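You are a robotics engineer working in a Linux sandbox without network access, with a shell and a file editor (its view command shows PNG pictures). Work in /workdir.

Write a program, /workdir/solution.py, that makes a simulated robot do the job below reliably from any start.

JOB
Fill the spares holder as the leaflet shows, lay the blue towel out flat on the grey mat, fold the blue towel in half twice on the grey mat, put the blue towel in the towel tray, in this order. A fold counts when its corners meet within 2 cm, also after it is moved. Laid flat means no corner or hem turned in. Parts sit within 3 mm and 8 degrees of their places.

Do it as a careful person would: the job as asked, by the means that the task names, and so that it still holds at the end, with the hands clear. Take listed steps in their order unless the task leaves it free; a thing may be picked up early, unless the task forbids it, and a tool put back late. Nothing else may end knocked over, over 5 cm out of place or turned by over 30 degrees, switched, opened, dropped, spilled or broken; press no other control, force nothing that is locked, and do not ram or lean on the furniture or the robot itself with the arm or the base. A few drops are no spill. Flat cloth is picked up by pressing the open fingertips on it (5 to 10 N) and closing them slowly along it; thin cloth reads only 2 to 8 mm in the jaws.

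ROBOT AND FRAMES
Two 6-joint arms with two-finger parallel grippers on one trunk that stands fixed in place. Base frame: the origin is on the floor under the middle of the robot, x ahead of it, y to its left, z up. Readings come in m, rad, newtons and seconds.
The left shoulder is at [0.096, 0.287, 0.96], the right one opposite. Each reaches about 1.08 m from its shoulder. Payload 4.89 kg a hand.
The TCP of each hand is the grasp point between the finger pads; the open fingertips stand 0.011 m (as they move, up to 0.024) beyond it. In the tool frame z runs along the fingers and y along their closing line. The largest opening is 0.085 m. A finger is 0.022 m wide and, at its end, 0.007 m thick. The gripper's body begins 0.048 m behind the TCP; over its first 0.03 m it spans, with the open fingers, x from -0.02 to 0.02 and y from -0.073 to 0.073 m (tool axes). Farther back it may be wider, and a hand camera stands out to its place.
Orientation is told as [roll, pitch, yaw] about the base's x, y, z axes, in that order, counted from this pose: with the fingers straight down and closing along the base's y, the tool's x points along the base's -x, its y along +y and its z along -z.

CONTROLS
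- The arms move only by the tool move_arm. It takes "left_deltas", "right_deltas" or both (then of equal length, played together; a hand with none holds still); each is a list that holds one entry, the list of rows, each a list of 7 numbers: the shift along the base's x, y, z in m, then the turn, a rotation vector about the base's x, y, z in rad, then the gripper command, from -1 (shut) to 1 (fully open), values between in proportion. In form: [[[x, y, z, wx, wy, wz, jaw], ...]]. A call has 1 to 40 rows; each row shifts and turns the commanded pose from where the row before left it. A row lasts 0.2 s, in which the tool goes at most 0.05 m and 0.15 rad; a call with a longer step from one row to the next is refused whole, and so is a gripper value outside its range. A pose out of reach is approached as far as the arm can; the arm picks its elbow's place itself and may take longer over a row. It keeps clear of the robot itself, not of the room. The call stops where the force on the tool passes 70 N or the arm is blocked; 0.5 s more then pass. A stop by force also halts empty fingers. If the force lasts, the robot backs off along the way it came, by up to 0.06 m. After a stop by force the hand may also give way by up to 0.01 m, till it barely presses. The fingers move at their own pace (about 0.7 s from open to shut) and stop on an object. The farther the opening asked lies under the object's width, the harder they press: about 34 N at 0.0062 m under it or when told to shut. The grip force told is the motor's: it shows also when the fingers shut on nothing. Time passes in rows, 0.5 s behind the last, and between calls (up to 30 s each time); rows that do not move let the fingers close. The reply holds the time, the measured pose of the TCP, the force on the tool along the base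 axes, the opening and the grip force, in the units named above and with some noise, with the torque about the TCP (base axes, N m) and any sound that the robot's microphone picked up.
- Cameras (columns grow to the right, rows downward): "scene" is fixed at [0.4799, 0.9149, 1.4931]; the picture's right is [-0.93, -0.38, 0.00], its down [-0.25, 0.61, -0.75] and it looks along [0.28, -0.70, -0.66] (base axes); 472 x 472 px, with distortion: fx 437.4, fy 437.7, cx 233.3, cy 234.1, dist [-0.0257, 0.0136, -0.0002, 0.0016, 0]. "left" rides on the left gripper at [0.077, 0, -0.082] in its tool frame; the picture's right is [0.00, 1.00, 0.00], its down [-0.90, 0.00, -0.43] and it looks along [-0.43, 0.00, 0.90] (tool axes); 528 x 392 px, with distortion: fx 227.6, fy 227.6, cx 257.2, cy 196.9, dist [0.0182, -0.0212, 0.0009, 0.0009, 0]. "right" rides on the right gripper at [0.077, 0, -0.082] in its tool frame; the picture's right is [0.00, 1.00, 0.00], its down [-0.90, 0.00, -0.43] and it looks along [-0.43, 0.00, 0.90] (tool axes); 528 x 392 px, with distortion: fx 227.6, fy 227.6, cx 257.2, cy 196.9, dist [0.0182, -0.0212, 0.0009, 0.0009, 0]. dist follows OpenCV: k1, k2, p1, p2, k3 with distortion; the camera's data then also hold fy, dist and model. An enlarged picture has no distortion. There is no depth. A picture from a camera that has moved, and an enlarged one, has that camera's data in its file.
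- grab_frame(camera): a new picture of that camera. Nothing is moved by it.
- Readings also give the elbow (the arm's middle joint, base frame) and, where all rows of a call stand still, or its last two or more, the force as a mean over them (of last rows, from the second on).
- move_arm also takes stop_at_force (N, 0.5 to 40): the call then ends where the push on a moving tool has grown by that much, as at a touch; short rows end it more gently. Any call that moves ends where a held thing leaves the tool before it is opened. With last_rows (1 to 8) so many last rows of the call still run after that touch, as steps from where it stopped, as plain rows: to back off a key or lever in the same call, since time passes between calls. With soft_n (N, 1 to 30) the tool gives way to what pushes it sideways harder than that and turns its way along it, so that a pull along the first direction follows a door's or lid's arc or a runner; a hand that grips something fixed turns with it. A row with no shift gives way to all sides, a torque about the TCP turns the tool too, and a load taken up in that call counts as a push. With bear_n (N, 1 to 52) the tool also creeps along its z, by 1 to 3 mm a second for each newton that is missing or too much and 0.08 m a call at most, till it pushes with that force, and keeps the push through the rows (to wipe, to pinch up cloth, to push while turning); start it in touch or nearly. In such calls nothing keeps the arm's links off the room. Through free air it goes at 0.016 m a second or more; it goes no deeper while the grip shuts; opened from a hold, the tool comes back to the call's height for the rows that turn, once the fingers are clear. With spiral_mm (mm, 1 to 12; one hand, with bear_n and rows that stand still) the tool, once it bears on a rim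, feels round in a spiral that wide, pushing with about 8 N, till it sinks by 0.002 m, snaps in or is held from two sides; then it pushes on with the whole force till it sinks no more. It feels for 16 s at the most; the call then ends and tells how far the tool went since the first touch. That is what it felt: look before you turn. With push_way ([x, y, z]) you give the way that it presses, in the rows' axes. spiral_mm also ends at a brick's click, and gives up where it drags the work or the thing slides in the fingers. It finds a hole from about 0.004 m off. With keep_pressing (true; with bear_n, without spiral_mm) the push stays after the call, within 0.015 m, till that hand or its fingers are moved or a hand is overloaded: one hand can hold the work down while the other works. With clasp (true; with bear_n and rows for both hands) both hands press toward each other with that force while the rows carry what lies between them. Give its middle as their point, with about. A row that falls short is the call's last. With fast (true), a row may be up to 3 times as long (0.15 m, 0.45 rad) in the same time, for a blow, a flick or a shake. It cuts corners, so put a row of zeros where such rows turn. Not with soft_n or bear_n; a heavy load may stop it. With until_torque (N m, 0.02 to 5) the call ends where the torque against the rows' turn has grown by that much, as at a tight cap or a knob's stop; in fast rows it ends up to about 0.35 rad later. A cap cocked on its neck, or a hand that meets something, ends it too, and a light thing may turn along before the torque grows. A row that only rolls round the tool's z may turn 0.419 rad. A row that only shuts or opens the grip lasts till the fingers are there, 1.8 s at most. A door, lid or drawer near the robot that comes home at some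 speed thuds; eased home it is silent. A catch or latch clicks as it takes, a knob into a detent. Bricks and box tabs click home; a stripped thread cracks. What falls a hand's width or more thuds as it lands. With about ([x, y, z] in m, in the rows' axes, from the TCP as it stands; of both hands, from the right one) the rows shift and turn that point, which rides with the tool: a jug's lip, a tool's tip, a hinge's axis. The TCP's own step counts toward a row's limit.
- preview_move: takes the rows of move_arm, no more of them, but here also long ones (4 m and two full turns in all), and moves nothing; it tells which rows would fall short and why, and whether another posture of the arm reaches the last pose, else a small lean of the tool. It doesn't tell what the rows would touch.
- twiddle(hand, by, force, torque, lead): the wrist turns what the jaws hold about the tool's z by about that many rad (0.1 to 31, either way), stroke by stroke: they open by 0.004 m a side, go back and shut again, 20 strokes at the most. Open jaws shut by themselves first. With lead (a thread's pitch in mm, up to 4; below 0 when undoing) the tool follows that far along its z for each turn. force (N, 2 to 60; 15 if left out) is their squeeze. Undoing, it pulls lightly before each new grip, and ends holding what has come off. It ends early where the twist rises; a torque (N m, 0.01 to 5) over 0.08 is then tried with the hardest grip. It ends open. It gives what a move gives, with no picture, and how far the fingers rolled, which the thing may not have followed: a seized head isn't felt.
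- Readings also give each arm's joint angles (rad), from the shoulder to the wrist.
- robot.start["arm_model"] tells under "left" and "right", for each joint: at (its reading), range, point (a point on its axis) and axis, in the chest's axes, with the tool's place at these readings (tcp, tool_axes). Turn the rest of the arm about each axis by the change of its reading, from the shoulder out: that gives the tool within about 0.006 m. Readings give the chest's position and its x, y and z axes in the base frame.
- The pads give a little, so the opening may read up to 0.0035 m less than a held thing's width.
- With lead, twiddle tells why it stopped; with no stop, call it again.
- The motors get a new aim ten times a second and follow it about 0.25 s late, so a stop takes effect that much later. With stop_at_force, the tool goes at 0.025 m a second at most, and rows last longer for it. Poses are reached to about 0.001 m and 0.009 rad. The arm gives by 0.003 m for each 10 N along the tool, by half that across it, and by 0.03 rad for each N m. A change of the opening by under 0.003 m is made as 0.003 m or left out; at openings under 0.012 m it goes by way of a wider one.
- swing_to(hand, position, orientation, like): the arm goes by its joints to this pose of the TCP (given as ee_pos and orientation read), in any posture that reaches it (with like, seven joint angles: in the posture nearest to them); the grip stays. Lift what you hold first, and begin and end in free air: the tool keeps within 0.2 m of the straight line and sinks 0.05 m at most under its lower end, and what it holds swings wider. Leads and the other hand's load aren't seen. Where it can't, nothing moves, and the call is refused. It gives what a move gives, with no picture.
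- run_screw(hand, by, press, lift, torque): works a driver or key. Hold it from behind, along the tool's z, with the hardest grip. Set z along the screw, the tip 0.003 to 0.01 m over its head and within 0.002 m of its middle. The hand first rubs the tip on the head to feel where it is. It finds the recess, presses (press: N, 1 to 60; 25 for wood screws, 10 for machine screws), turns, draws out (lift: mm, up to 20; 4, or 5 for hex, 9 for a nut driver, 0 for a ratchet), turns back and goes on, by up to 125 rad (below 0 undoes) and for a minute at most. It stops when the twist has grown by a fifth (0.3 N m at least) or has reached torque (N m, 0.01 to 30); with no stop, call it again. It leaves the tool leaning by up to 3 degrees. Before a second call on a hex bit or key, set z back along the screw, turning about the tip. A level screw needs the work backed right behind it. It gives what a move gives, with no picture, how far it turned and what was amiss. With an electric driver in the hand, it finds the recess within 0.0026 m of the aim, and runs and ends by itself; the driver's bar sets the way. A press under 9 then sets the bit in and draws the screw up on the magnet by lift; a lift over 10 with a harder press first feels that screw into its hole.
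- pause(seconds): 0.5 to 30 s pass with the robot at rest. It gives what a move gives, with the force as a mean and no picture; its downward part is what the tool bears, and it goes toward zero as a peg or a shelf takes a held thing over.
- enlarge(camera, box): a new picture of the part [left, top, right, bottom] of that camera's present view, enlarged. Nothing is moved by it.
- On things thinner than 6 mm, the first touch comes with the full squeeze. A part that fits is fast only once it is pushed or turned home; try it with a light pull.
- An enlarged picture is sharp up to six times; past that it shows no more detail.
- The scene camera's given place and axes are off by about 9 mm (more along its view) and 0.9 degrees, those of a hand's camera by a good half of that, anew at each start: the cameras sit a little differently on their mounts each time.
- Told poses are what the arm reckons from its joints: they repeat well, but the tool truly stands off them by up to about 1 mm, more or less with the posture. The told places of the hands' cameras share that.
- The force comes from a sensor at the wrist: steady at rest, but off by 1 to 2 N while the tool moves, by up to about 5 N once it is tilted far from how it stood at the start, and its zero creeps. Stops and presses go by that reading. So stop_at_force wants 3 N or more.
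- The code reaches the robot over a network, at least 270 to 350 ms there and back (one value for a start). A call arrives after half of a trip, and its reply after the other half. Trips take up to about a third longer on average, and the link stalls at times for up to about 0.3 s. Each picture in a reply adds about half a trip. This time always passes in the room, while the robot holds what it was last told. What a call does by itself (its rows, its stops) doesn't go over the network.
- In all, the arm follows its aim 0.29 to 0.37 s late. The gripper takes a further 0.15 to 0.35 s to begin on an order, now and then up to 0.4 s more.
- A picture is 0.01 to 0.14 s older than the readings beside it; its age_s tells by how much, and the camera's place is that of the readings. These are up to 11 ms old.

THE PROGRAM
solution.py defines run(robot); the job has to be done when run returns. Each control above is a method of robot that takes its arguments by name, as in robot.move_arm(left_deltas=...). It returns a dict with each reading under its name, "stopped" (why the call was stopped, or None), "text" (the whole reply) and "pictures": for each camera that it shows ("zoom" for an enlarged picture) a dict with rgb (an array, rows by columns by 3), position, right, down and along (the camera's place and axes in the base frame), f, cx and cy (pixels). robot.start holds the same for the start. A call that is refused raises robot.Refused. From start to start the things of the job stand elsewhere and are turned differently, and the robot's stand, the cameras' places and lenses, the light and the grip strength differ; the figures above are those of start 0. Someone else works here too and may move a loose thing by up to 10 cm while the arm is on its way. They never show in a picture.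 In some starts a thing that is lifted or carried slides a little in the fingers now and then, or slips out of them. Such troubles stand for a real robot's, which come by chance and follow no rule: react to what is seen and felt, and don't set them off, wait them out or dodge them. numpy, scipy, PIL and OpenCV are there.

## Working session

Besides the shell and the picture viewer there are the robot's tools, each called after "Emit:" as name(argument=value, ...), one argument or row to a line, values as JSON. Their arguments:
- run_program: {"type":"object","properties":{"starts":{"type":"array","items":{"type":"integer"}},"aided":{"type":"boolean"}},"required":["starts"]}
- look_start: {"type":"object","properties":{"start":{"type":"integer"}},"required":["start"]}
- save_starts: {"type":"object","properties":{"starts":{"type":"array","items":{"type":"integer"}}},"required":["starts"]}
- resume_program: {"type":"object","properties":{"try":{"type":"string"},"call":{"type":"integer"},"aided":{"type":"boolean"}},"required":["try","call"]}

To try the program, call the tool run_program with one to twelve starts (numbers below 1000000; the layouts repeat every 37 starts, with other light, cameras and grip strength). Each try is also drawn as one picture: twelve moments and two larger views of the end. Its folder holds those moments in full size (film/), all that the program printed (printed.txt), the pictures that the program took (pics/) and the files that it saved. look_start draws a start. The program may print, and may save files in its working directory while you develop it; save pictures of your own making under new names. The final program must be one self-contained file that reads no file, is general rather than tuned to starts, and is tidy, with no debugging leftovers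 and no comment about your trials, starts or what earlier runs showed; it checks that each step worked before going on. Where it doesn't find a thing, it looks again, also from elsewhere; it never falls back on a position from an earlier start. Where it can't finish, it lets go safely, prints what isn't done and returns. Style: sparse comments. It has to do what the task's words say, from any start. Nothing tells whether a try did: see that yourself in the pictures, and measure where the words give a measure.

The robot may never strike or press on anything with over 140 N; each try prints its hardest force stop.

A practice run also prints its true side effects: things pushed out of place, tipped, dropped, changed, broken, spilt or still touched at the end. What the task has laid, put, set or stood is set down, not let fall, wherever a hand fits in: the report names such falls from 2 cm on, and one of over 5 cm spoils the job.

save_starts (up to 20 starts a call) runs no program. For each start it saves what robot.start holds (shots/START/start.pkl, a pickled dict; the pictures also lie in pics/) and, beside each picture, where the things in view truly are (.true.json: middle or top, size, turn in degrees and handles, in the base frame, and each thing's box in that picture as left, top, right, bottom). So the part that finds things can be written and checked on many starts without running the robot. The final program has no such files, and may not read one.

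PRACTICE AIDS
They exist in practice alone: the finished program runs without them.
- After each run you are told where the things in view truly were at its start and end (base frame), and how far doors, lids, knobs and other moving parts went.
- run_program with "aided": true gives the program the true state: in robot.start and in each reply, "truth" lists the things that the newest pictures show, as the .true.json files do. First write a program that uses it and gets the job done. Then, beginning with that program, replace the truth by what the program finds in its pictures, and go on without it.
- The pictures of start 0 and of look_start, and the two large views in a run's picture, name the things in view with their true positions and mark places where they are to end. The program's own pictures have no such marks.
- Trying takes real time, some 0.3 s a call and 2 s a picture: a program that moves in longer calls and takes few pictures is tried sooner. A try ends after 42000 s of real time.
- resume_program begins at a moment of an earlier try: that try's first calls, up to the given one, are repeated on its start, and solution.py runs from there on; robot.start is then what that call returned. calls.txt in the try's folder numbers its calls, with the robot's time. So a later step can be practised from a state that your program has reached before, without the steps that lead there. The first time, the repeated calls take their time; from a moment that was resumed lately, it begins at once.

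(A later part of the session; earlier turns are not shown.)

View /workdir/view/a.png

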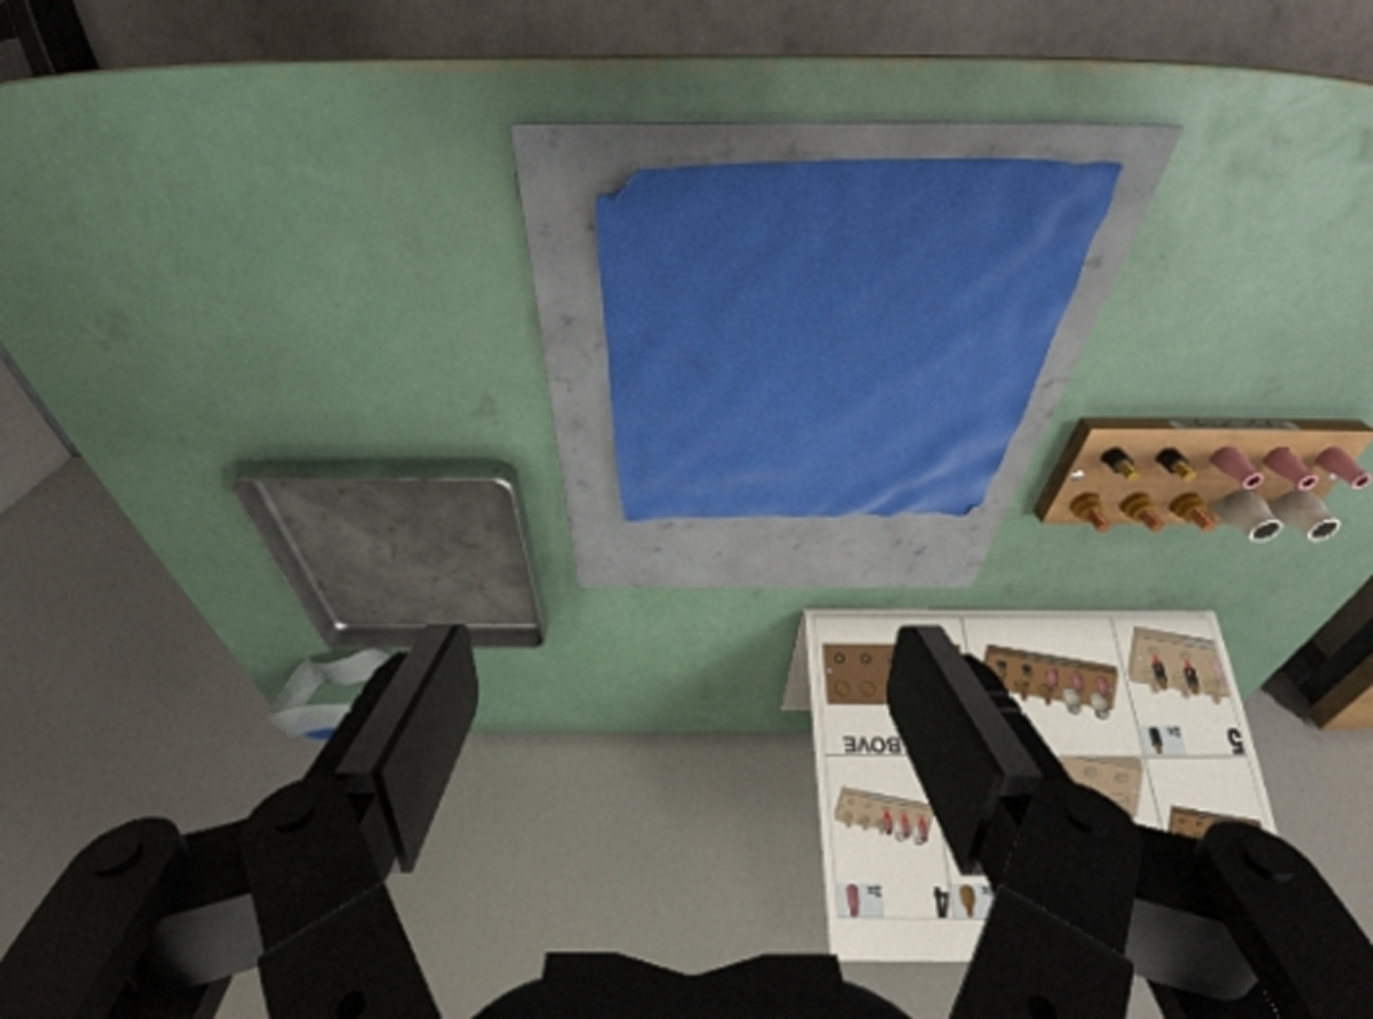

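View /workdir/runs/045_start100/film.png

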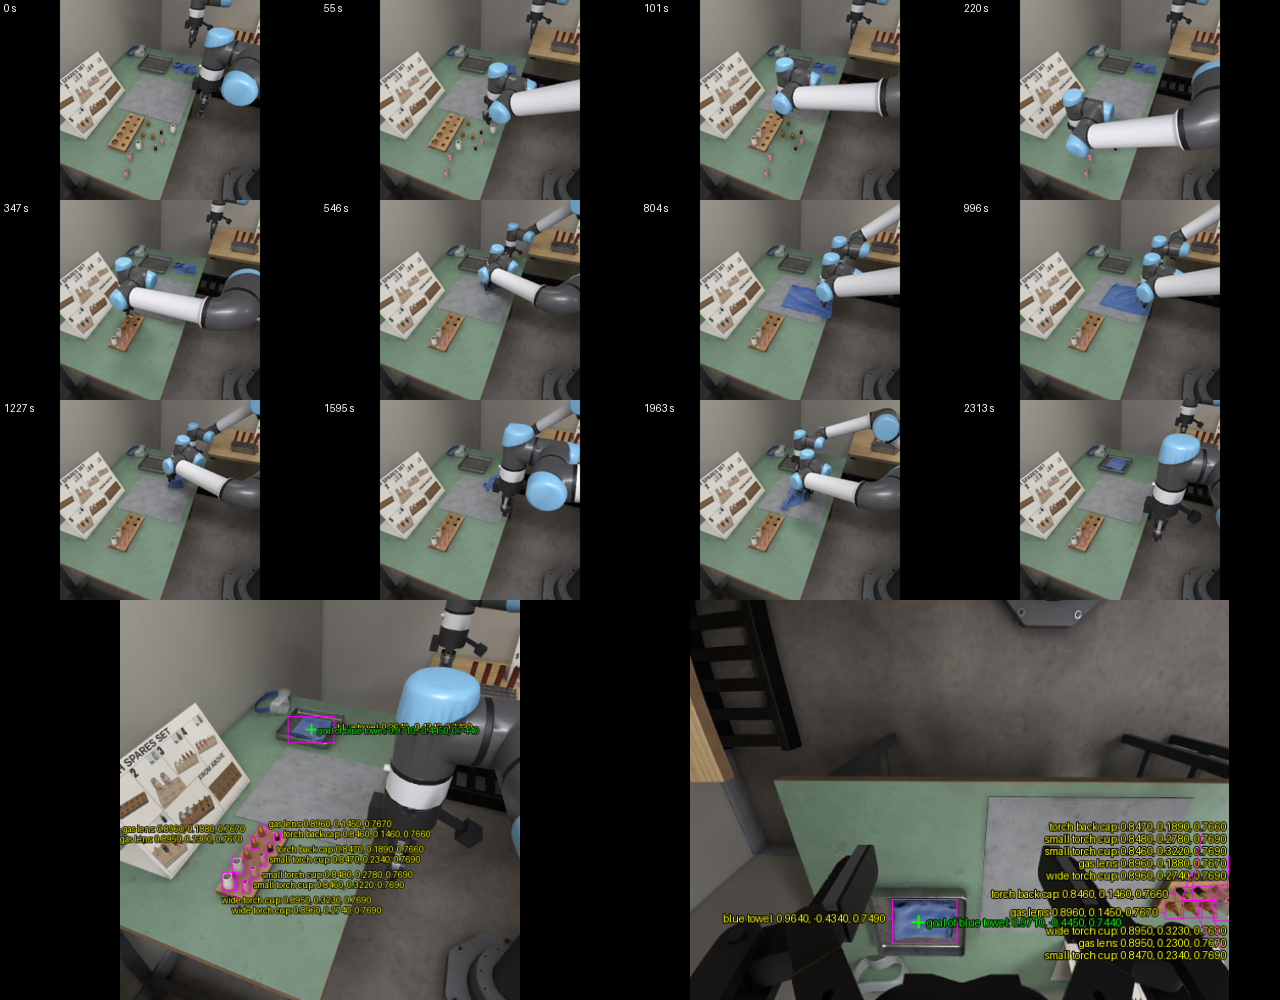

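```bash
cd /workdir && wc -l src/*; grep -n "^def \|^class \|    def " solution.py | sed -n 1,200p
```

```text
   310 src/10_core.py
   173 src/20_sight.py
   471 src/30_parts.py
   578 src/40_cloth.py
   183 src/50_fold.py
    13 src/90_main.py
    45 src/base0.py
   105 src/dev.py
  1878 total
24:class Trouble(Exception):
28:def unit(v):
33:def heading(angle):
37:def bearing(v):
41:def across(v):
45:def wrap(angle, period=2 * np.pi):
49:def distance(a, b):
53:def pose(xy, z, yaw=0.0, lean=(0.0, 0.0)):
58:def turn_of(p):
62:def axes_of(p):
66:def tip_length(width):
71:def raised(p, dz):
75:def shifted(p, xy, dz=0.0):
79:def fingertips(p, width=0.0):
83:def tip_pose(xy, z, yaw, lean, width):
92:class Arms:
95:    def __init__(self, robot):
105:    def measured(self, hand):
113:    def sync(self, hands=HANDS):
117:    def width(self, hand):
120:    def force(self, hand):
123:    def wrist(self, hand, p):
131:    def spare_reach(self, hand, p):
136:    def elbow(self, hand, p):
142:    def spare_bend(self, hand, p):
148:    def balls(self, hand, p, width):
160:    def clearance(self, poses, widths):
164:    def outward(self, hand, xy):
167:    def tips(self, hand, xy, z, yaw=None, lean=(0.0, 0.0), width=0.0, way=None):
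177:    def above(self, hand, p, dz):
181:    def rows(self, legs):
206:    def move(self, *legs, **options):
228:    def withdraw(self):
234:    def look_at(self, hand, point, half):
242:    def look(self, camera, box=None):
250:class View:
253:    def __init__(self, picture, mount=None):
263:    def set_mount(self, mount):
267:    def project(self, points):
278:    def rays(self, pixels):
283:    def on_level(self, pixels, z):
287:    def plan(self, grid, z, image=None):
293:class Grid:
296:    def __init__(self, middle, half, cell):
301:    def points(self, z):
306:    def place(self, pixels):
318:def shares(rgb, blur=0.7):
325:def greenness(rgb):
330:def clear_of_fingers(view, points):
339:def find_rectangle(views, grid, z, size):
348:    def summed(margin):
358:def speckle_matches(views, grid, z, search):
382:def peak_offset(three):
387:def fit_mounts(shots, mat, z):
394:    def mount(values):
405:        def misfit(values):
417:class Bench:
420:    def __init__(self, arms):
427:    def set_height(self, table_z):
430:    def floor(self, xy):
433:    def aside(self, hand):
436:    def find_mat(self):
447:    def mat_in(self, shots):
450:    def near_edge(self):
458:    def feel_height(self):
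468:    def set_up_cameras(self):
517:def ring(count, first=0.0, last=2 * np.pi):
522:def sample(image, pixels):
529:class Sight:
532:    def __init__(self, view, grey):
545:    def frame(self, feet, axis):
551:    def likeness(self, kind, feet, axis, lowest=0.0):
575:    def contrast(self, points, normals, shifts):
584:    def best_shift(self, points, normals, reach, ways=np.eye(3)[:2]):
593:    def outline(self, kind, foot, axis=UP, top=True, below=1.0):
606:def agreement(sights, kind, feet, axis, lowest=0.0):
613:def find_parts(sights, kind, ground, axes=(UP,)):
627:def middle_of(part):
631:def apart(parts):
640:def gap_to_box(points, middle, way, half):
646:class HolderWork:
651:    def __init__(self, arms, bench):
658:    def hole(self, index):
662:    def sight(self, point=None, half=110):
667:    def locate_holder(self, sights):
683:    def rims(self, near=None):
690:    def ground(self, sights):
700:    def survey(self, searches):
719:    def loose(self, found):
723:    def look_closer(self, part):
738:    def room(self, xy, yaw, width, others, holder):
749:    def at(self, foot, grip, yaw):
754:    def best_yaw(self, foot, grip, width, others):
764:    def plan_grip(self, part, index):
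775:    def travel(self, goal, width=None):
782:    def clamp(self, kind, spot, width, opening):
795:    def carry(self, goal):
803:    def touch_down(self, most):
806:    def release(self):
813:    def free_spot(self):
817:    def put_aside(self):
829:    def pick(self, part, index):
841:    def insert(self, index, grip, yaw):
860:    def over_lying(self, part, xy, yaw, width, dz=0.0):
866:    def room_beside(self, part, xy, yaw, opening):
869:    def move_clear(self, part):
884:    def stand_up(self, part):
916:    def fill(self):
949:def blueness(rgb):
954:class Shape:
957:    def __init__(self, image, grid):
975:    def tip(self, way, near=None, within=0.04):
981:    def nearest(self, point):
984:    def inward(self, point, radius=0.045):
988:    def hems(self):
996:    def corners(self):
1007:    def size(self):
1010:    def quad(self):
1017:    def named(self, quad=None):
1024:    def hem_crossings(self):
1038:    def shortfalls(self):
1045:    def is_flat(self, slack=0.0):
1050:class TowelWork:
1053:    def __init__(self, arms, bench):
1060:    def touching(self, hand, xy, z, yaw, width, lean=(0.0, 0.0)):
1068:    def level_yaw(self, hand, xy, yaw, width):
1080:    def look_from(self, hand, offset, lean=0.25):
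1088:    def survey(self, hand="right", y=-0.1, x=-0.14):
1099:    def close_up(self, hand, xy, *ways, within=0.028, pixels=130):
1109:    def look_at_tips(self, edges):
1123:    def close_on(self, spots, width, creep):
1137:    def pinch(self, grips):
1146:    def gather(self, edges, depth, width, tilt=0.0):
1159:    def nip(self, edges):
1168:    def take_tip(self, hand, tip, into):
1172:    def carry(self, *legs):
1179:    def let_go(self, *hands):
1186:    def spread(self, ways, width=PINCH):
1194:        def opened(w, more=0.0):
1203:    def wipe_out(self, ways, depth, z):
1208:        def at(dz):
1215:    def drag(self, strokes):
1226:    def iron(self, hand, end, way, length=0.072):
1239:    def clamp(self, places, toe_in=0.0):
1243:        def level(hand, lean, back, width, dz=0.0):
1254:        def at(back, width, dz=0.0):
1268:    def set_down(self):
1283:    def recover(self, trouble):
1290:    def diagonals(self, corners, end):
1294:    def lay(self, goals, way, run, drop, low=0.022):
1296:        def at(back, height, step=0.03):
1303:class Spreading(TowelWork):
1306:    def trail(self):
1311:        def at(x, y, height):
1318:    def span(self):
1321:    def pair(self, middle, height, span, yaws):
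1327:    def hang(self, middle, height, span, most, wanted, yaws=(0, 0), step=0.008):
1331:        def pull_at(span):
1346:    def comb(self, span, yaws, depth, low):
1353:    def awkwardness(self, hand, xy):
1358:    def near_tray(self, shape):
1361:    def out_of_tray(self, shape):
1371:    def open_out(self, shape):
1401:    def take_peak(self, shape):
1411:    def pinch_behind(self, edge):
1419:    def slide_to_edge(self, shape):
1436:    def turn_over(self, shape, low=0.04):
1451:    def lies_flat(self, shape, slack):
1464:    def smooth_corners(self, shape, end):
1477:    def lay_flat(self):
1509:class Folding(Spreading):
1512:    def scoop(self, edge, into, yaw, depth):
1520:    def first_fold(self, shape, overhang=0.02, inset=0.022):
1543:        def at(on, height):
1550:    def second_fold(self, shape, strict, depth=0.028):
1572:    def swing_over(self, goals, line, depth, inset):
1590:    def pat(self, xy):
1596:    def find_tray(self):
1607:    def to_tray(self, shape, depth=0.04):
1626:    def layer_ends(self, tip, out, back=0.01, height=0.12):
1634:    def corner_gap(self, tip, out):
1640:    def check_fold(self, shape, folds, outs, strict):
1652:    def fold_and_stow(self, tries=4):
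1674:def run(robot):
```

```bash
cd /workdir && sed -n 940,1302p solution.py
```

```text
        raise Trouble("the spares holder is not filled")


TOWEL = (0.275, 0.313)
FIRM, HELD = 0.0012, 0.0002
PINCH = 0.036
OVERHANG = 0.017


def blueness(rgb):
    f = cv2.GaussianBlur(rgb.astype(np.float32), (0, 0), 0.7)
    return (f[..., 2] - 0.5 * (f[..., 0] + f[..., 1])) / (f.mean(-1) + 12)


class Shape:
    """The towel's outline on the table."""

    def __init__(self, image, grid):
        self.grid = grid
        blue = blueness(image)
        strong = cv2.morphologyEx((blue > 0.3).astype(np.uint8), cv2.MORPH_OPEN, np.ones((5, 5)))
        labels, count = ndimage.label(strong)
        if not count:
            raise Trouble("no towel in view")
        core = labels == 1 + np.argmax(np.bincount(labels.ravel())[1:])
        rim = ndimage.binary_dilation(core, iterations=6)
        around = ndimage.binary_dilation(rim, iterations=6) & ~rim
        level = 0.55 * np.median(blue[around]) + 0.45 * np.median(blue[core])
        mask = ((blue > level) & rim | core).astype(np.uint8)
        contour = max(cv2.findContours(mask, cv2.RETR_EXTERNAL, cv2.CHAIN_APPROX_NONE)[0], key=cv2.contourArea)
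        self.mask = cv2.drawContours(np.zeros_like(mask), [contour], -1, 1, -1)
        self.outline = grid.place(contour[:, 0])
        self.share = self.mask.sum() * grid.cell ** 2 / np.prod(TOWEL)
        self.middle = grid.place(np.array(ndimage.center_of_mass(self.mask))[::-1])

    def tip(self, way, near=None, within=0.04):
        points = self.outline
        if near is not None:
            points = points[np.linalg.norm(points - near, axis=1) < within]
        return points[points @ way > (points @ way).max() - 0.0008].mean(0)

    def nearest(self, point):
        return self.outline[np.argmin(np.linalg.norm(self.outline - point, axis=1))]

    def inward(self, point, radius=0.045):
        cells = self.grid.place(np.argwhere(self.mask)[:, ::-1])
        return unit(cells[np.linalg.norm(cells - point, axis=1) < radius].mean(0) - point)

    def hems(self):
        """Straight stretches of the outline, each as (start, end), the cloth lying on its left."""
        points = self.outline
        if cv2.contourArea(points.astype(np.float32), True) < 0:
            points = points[::-1]
        nodes = cv2.approxPolyDP(points.astype(np.float32), 0.007, True)[:, 0].astype(float)
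        return list(zip(nodes, np.roll(nodes, -1, 0)))

    def corners(self):
        """Square corners with straight sides: (place, way inward)."""
        found = []
        hems = self.hems()
        for (a, b), (_, c) in zip(hems, hems[1:] + hems[:1]):
            bend = wrap(bearing(c - b) - bearing(b - a))
            if abs(bend - np.pi / 2) < 0.4 and min(distance(a, b), distance(b, c)) > 0.035:
                way = unit(unit(a - b) + unit(c - b))
                found.append((self.tip(-way, b, 0.02), way))
        return found

    def size(self):
        return np.sort(cv2.minAreaRect(self.outline.astype(np.float32) * 1000)[1]) / 1000

    def quad(self):
        """The outline's tips toward the corners of the rectangle round it, anticlockwise."""
        box = cv2.boxPoints(cv2.minAreaRect(self.outline.astype(np.float32) * 1000)) / 1000
        box = box[np.argsort([bearing(b - box.mean(0)) for b in box])]
        ways = [unit(unit(box[k] - box[k - 1]) + unit(box[k] - box[(k + 1) % 4])) for k in range(4)]
        return np.array([self.tip(way) for way in ways])

    def named(self, quad=None):
        """The four tips by (near or far, hand)."""
        quad = self.quad() if quad is None else quad
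        first = np.argmax(quad @ [1, 1])
        keys = (("far", "left"), ("near", "left"), ("near", "right"), ("far", "right"))
        return dict(zip(keys, np.roll(quad, -first, 0)))

    def hem_crossings(self):
        """Where the hems would meet at each tip of the quad."""
        quad, crossings = self.quad(), []
        for k, tip in enumerate(quad):
            normals, offsets = [], []
            for way in (unit(quad[k - 1] - tip), unit(quad[(k + 1) % 4] - tip)):
                along, aside = np.array([way, across(way)]) @ (self.outline - tip).T
                points = np.vstack([tip, tip + 0.1 * way, self.outline[(abs(along - 0.075) < 0.05) & (abs(aside) < 0.04)]])
                line = cv2.fitLine(np.float32(points * 1000), cv2.DIST_L1, 0, 0.01, 0.01).ravel()
                normals.append(across(line))
                offsets.append(across(line) @ line[2:] / 1000)
            crossings.append(np.linalg.lstsq(normals, offsets, rcond=None)[0])
        return np.array(crossings)

    def shortfalls(self):
        """By how much the worst side and the worst tip fall short of a flat towel's."""
        ideal = self.hem_crossings()
        sides = np.linalg.norm(ideal - np.roll(ideal, 1, 0), axis=1)
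        wanted = np.tile(TOWEL if sides[::2].sum() < sides[1::2].sum() else TOWEL[::-1], 2)
        return (wanted - sides).max(), max((tip - p) @ unit(ideal.mean(0) - p) for tip, p in zip(self.quad(), ideal))

    def is_flat(self, slack=0.0):
        side, tip = self.shortfalls()
        return self.share > 0.97 and side < 0.011 + slack / 2 and tip < 0.012 + slack


class TowelWork:
    """Ways of looking at the towel and of handling it."""

    def __init__(self, arms, bench):
        self.arms, self.bench = arms, bench
        self.mat, self.mat_z, self.table_z = bench.mat, bench.mat_z, bench.table_z
        self.grid = Grid(self.mat + [0.02, -0.17], np.array([0.29, 0.5]), 0.001)
        self.lane = float(np.clip(-0.3 * self.mat[1] - 0.005, -0.02, 0.01))
        self.holding, self.tray, self.openings, self.false_tips = set(), None, 0, []

    def touching(self, hand, xy, z, yaw, width, lean=(0.0, 0.0)):
        """Fingertips at xy and z, leaning only so that both fingers stay level."""
        way = heading(yaw) * np.sign(heading(yaw) @ self.arms.outward(hand, xy))
        p = self.arms.tips(hand, xy, z, yaw, lean, width, way)
        if np.hypot(*p[4:]) > 0.75:
            raise Trouble(f"the {hand} hand can't reach the towel")
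        return p

    def level_yaw(self, hand, xy, yaw, width):
        """The yaw next to the wanted one at which the hand can touch down at xy."""
        radial = bearing(self.arms.outward(hand, xy))
        for turn in (0, 0.25, 0.5, 0.8, 1.6):
            tried = yaw + np.clip(wrap(radial - yaw, np.pi), -turn, turn)
            try:
                if np.hypot(*self.touching(hand, xy, self.mat_z, tried, width)[4:]) < 0.62:
                    break
            except Trouble:
                pass
        return tried

    def look_from(self, hand, offset, lean=0.25):
        arms, other = self.arms, OTHER[hand]
        leg = {hand: arms.tips(hand, self.mat + offset, self.table_z + 0.32, 0, (lean, 0)), hand + "_width": FULL_OPEN}
        if other not in self.holding:
            leg[other] = self.bench.aside(other)
        arms.move(leg)
        return arms.look(hand)

    def survey(self, hand="right", y=-0.1, x=-0.14):
        """Look at the towel from above with an empty hand."""
        for offset in ((x, y), (-0.16, -0.35 * (hand == "right")), (-0.16, 0.1)):
            try:
                shape = Shape(self.look_from(hand, offset).plan(self.grid, self.mat_z + 0.002), self.grid)
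            except Trouble:
                continue
            if shape.share > 0.1:
                return shape
        raise Trouble("the towel was not found")

    def close_up(self, hand, xy, *ways, within=0.028, pixels=130):
        """The cloth's tips toward these ways, near a place under the hand; or None."""
        grid = Grid(xy, 0.06, 0.0005)
        view = self.arms.look_at(hand, np.append(xy, self.mat_z), pixels)
        with contextlib.suppress(Trouble):
            shape = Shape(view.plan(grid, self.bench.floor(xy) + 0.002), grid)
            if distance(shape.nearest(xy), xy) < within:
                return [shape.tip(way, xy, within) for way in ways]
        return None

    def look_at_tips(self, edges):
        """Hover over tips of the cloth, each given with its way inward and a yaw, and find them exactly."""
        arms = self.arms
        arms.move({**{h: arms.tips(h, tip + 0.01 * into, self.mat_z + 0.11, yaw) for h, (tip, into, yaw) in edges.items()},
                   **{h + "_width": 0.07 for h in edges}})
        found = {}
        for h, (tip, into, yaw) in edges.items():
            exact = self.close_up(h, tip, -into)
            if not exact or abs((exact[0] - tip) @ into) > 0.02:
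                self.false_tips.append(tip)
                raise Trouble("a tip of the towel is not where it seemed to lie")
            found[h] = (exact[0], into, yaw)
        return found

    def close_on(self, spots, width, creep):
        """Press the open fingertips down and close them; the hand moves by creep as they do."""
        arms = self.arms
        arms.move({**{h: arms.above(h, p, 0.05) for h, p in spots.items()}, **{h + "_width": width for h in spots}, "rows": 2})
        beside_mat = any(abs(fingertips(p)[1] - self.mat[1]) > MAT / 2 for p in spots.values())
        arms.move({h: shifted(p, -0.003 * p[4:], 0.003) for h, p in spots.items()}, **({"stop_at_force": 6} if beside_mat else {}))
        arms.move({**{h: arms.aim[h] for h in spots}, "rows": 5}, bear_n=6)
        most = {h: shifted(arms.aim[h], creep[h] * (width - 0.013) / 2) for h in spots}
        shut = {h: shifted(most[h], creep[h] * 0.005) for h in spots}
        arms.move({**most, **{h + "_width": 0.013 for h in spots}, "gently": True, "rows": 4},
                  {**shut, **{h + "_width": 0.0 for h in spots}}, bear_n=6)
        arms.move({**{h: raised(arms.aim[h], 0.018) for h in spots}, "step": 0.009})
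        self.holding |= {h for h in spots if arms.width(h) >= FIRM}

    def pinch(self, grips):
        """Pinch up a ridge at each place, along its yaw."""
        for width in (PINCH + 0.006, PINCH + 0.016):
            spots = {h: self.touching(h, xy, self.mat_z, yaw, width) for h, (xy, yaw) in grips.items() if h not in self.holding}
            if spots:
                self.close_on(spots, width, {h: np.zeros(2) for h in spots})
        if set(grips) - self.holding:
            raise Trouble("the towel would not be pinched")

    def gather(self, edges, depth, width, tilt=0.0):
        """One finger holds the cloth down at this depth from its edge; the other sweeps toward it.

        edges gives each hand the edge's point, the way inward and the yaw.
        """
        spots, creep = {}, {}
        for h, (edge, into, yaw) in edges.items():
            yaw = self.level_yaw(h, edge, yaw, width)
            creep[h] = across(heading(yaw)) * np.sign(across(heading(yaw)) @ into)
            middle = edge + into * depth - creep[h] * width / 2
            spots[h] = self.touching(h, middle, float(self.bench.floor(edge)), yaw, width, creep[h] * tilt)
        self.close_on(spots, width, creep)

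    def nip(self, edges):
        """Pinch up a ridge just inside each tip, which spares the tip."""
        for width in (PINCH - 0.004, PINCH + 0.006, PINCH + 0.015):
            wanted = {h: edge for h, edge in edges.items() if h not in self.holding}
            if wanted:
                self.gather(self.look_at_tips(wanted), width + 0.012, width)
        if set(edges) - self.holding:
            raise Trouble("a tip of the towel would not be picked up")

    def take_tip(self, hand, tip, into):
        radial = bearing(self.arms.outward(hand, tip))
        self.nip({hand: (tip, into, radial + np.clip(wrap(bearing(into) + SIDE[hand] * np.pi / 2 - radial), -2.7, 2.7))})

    def carry(self, *legs):
        stopped = self.arms.move(*legs)
        lost = {h for h in self.holding if self.arms.width(h) < HELD}
        self.holding -= lost
        if lost or stopped:
            raise Trouble(f"the towel slipped from the {lost.pop()} hand" if lost else stopped)

    def let_go(self, *hands):
        arms = self.arms
        arms.move({h + "_width": 0.035 for h in hands})
        back = {h: arms.aim[h] - np.append(0.03 * axes_of(arms.aim[h])[:, 2], [0, 0, 0]) for h in hands}
        arms.move(back, {h: arms.above(h, p, 0.06) for h, p in back.items()})
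        self.holding -= set(hands)

    def spread(self, ways, width=PINCH):
        """Press down and open, which draws the pinched ridge flat; each hand moves its way as it opens."""
        arms = self.arms
        spots = {h: fingertips(arms.aim[h])[:2] - 0.008 * way for h, way in ways.items()}
        arms.move({**{h: self.touching(h, xy, self.bench.floor(xy) + 0.004, arms.aim[h][3], 0.0) for h, xy in spots.items()},
                   "step": 0.007})
        arms.move({**{h: arms.aim[h] for h in ways}, "rows": 6}, bear_n=6)

        def opened(w, more=0.0):
            sink = tip_length(w) - tip_length(0)
            return {**{h: shifted(arms.aim[h], way * (w / 2 + more), sink) for h, way in ways.items()}, **{h + "_width": w for h in ways}}

        arms.move(opened(0.013), {**opened(width + 0.005), "gently": True, "rows": 5},
                  {**opened(width + 0.005, 0.008), "rows": 3}, bear_n=6)
        arms.move({**{h: raised(arms.aim[h], 0.015) for h in ways}, "step": 0.008}, {h: arms.above(h, arms.aim[h], 0.08) for h in ways})
        self.holding -= set(ways)

    def wipe_out(self, ways, depth, z):
        """Open, tip the held edge outward with the inner finger and pat it down on height z."""
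        arms = self.arms
        ends = {h: fingertips(arms.aim[h])[:2] + way * (depth + 0.004) for h, way in ways.items()}

        def at(dz):
            return {h: arms.tips(h, ends[h], z + dz, lean=arms.aim[h][4:], width=0.016) for h in ways}

        arms.move({h + "_width": 0.016 for h in ways})
        arms.move({**at(0.005), "step": 0.012}, {**at(0), "rows": 2}, {**at(0.07), "step": 0.035})
        self.holding -= set(ways)

    def drag(self, strokes):
        """Press the closed fingertips on the cloth and slide it from one place to another."""
        arms = self.arms
        spots = {}
        for h, (start, end) in strokes.items():
            lean = max((arms.tips(h, xy, self.mat_z)[4:] for xy in (start, end)), key=np.linalg.norm)
            spots[h] = arms.tips(h, start, self.bench.floor(start) + 0.004, 0.0, lean)
        arms.move({**{h: arms.above(h, p, 0.04) for h, p in spots.items()}, **{h + "_width": 0.0 for h in spots}, "rows": 4}, spots)
        arms.move({**spots, "rows": 7}, {**{h: shifted(spots[h], b - a) for h, (a, b) in strokes.items()}, "step": 0.007}, bear_n=5.5)
        arms.move({h: arms.above(h, arms.aim[h], 0.06) for h in spots})

    def iron(self, hand, end, way, length=0.072):
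        """One finger holds the cloth down while the other strokes it this way, up to the given end."""
        arms, width = self.arms, hand + "_width"
        yaw = self.level_yaw(hand, end, wrap(bearing(way) + SIDE[hand] * np.pi / 2), length)
        way = across(heading(yaw)) * np.sign(across(heading(yaw)) @ way)
        spot = self.touching(hand, end - way * length, self.mat_z + 0.004, yaw, 0.013, self.touching(hand, end, self.mat_z, yaw, 0.0)[4:])
        arms.move({OTHER[hand]: self.bench.aside(OTHER[hand])}, {hand: arms.above(hand, spot, 0.04), width: 0.013, "rows": 3}, {hand: spot})
        arms.move({hand: spot, "rows": 5}, bear_n=5)
        sink = tip_length(length + 0.007) - tip_length(0.013)
        arms.move({hand: shifted(arms.aim[hand], way * (length - 0.006) / 2, sink), width: length + 0.007,
                   "gently": True, "rows": 9}, bear_n=5)
        arms.move({hand: raised(arms.aim[hand], 0.015), "step": 0.008}, {hand: arms.above(hand, arms.aim[hand], 0.07)})

    def clamp(self, places, toe_in=0.0):
        """Take what overhangs the table's edge by its faces, each hand lying nearly level at its y."""
        arms = self.arms

        def level(hand, lean, back, width, dz=0.0):
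            p = pose((self.bench.edge, places[hand]), self.table_z + 0.002 + dz,
                     -SIDE[hand] * (np.pi / 2 + toe_in), lean * heading(-SIDE[hand] * toe_in))
            axes = axes_of(p)
            p[1:3] -= axes[1:, 2] * tip_length(0)
            p[0] -= back + axes[0, 2] * tip_length(width) + abs(axes[0, 0]) * 0.011 - abs(axes[0, 1]) * width / 2
            return p

        leans = {h: next((k for k in np.arange(1.45, 1, -0.02) if arms.spare_bend(h, level(h, k, 0.04, 0.056)) > 0.05), 1.0)
                 for h in places}

        def at(back, width, dz=0.0):
            return {**{h: level(h, k, back, width, dz) for h, k in leans.items()}, **{h + "_width": width for h in places}}

        self.carry(at(0.04, 0.056, 0.1), at(0.04, 0.056), {**at(0.004, 0.056), "step": 0.013})
        if arms.move({**at(0.005, 0.013), "gently": True, "rows": 7}):
            arms.move({**at(0.005, 0.013), "rows": 2})
        felt = arms.move({**at(-0.006, 0.013), "step": 0.001}, stop_at_force=3)
        beyond = min(arms.aim[h][0] - at(0, 0.013)[h][0] for h in places)
        arms.move({**at(0.002 - beyond, 0.013), "rows": 2}, {h + "_width": 0.0 for h in places})
        self.bench.edge += beyond if felt else 0
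        self.holding |= {h for h in places if arms.width(h) > HELD}
        if set(places) - self.holding:
            raise Trouble("the overhanging corners would not be picked up")

    def set_down(self):
        """Whatever the hands may still hold aloft is drawn out on the mat; then they let go."""
        arms = self.arms
        shut = {h: fingertips(arms.aim[h]) for h in HANDS if arms.opening[h] < 0.012}
        for h in set(HANDS) - set(shut):
            arms.move({h: arms.above(h, arms.aim[h], 0.07)}, {h: self.bench.aside(h)})
        if any(tips[2] > self.mat_z + 0.05 for tips in shut.values()):
            shift = self.mat + [0.03, -0.02] - np.mean(list(shut.values()), 0)[:2]
            high = {h: max(tips[2], self.mat_z + 0.08) for h, tips in shut.items()}
            arms.move({h: arms.tips(h, tips[:2], high[h]) for h, tips in shut.items()},
                      {h: arms.tips(h, tips[:2] + shift, high[h]) for h, tips in shut.items()},
                      {h: arms.tips(h, tips[:2] + shift - [0.15, 0], self.mat_z + 0.018) for h, tips in shut.items()})
        if shut:
            self.let_go(*shut)

    def recover(self, trouble):
        print(f"Starting over, because {trouble}.")
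        try:
            self.set_down()
        except Trouble:
            self.let_go(*HANDS)

    def diagonals(self, corners, end):
        other = "near" if end == "far" else "far"
        return {h: unit(unit(corners[other, h] - corners[end, h]) + unit(corners[end, OTHER[h]] - corners[end, h])) for h in HANDS}

    def lay(self, goals, way, run, drop, low=0.022):
        """Glide the hanging towel this way onto the mat, its lower hem trailing, till the fingertips are at their goals."""
        def at(back, height, step=0.03):
            return {**{h: self.arms.tips(h, xy - way * back, self.mat_z + height) for h, xy in goals.items()}, "step": step}

        self.carry(at(run, drop + 0.02), {**at(run, drop + 0.02), "rows": 3}, at(run - 0.07, drop - 0.035, 0.02),
                   at(0.04, low + 0.018), at(0, low, 0.015))
```

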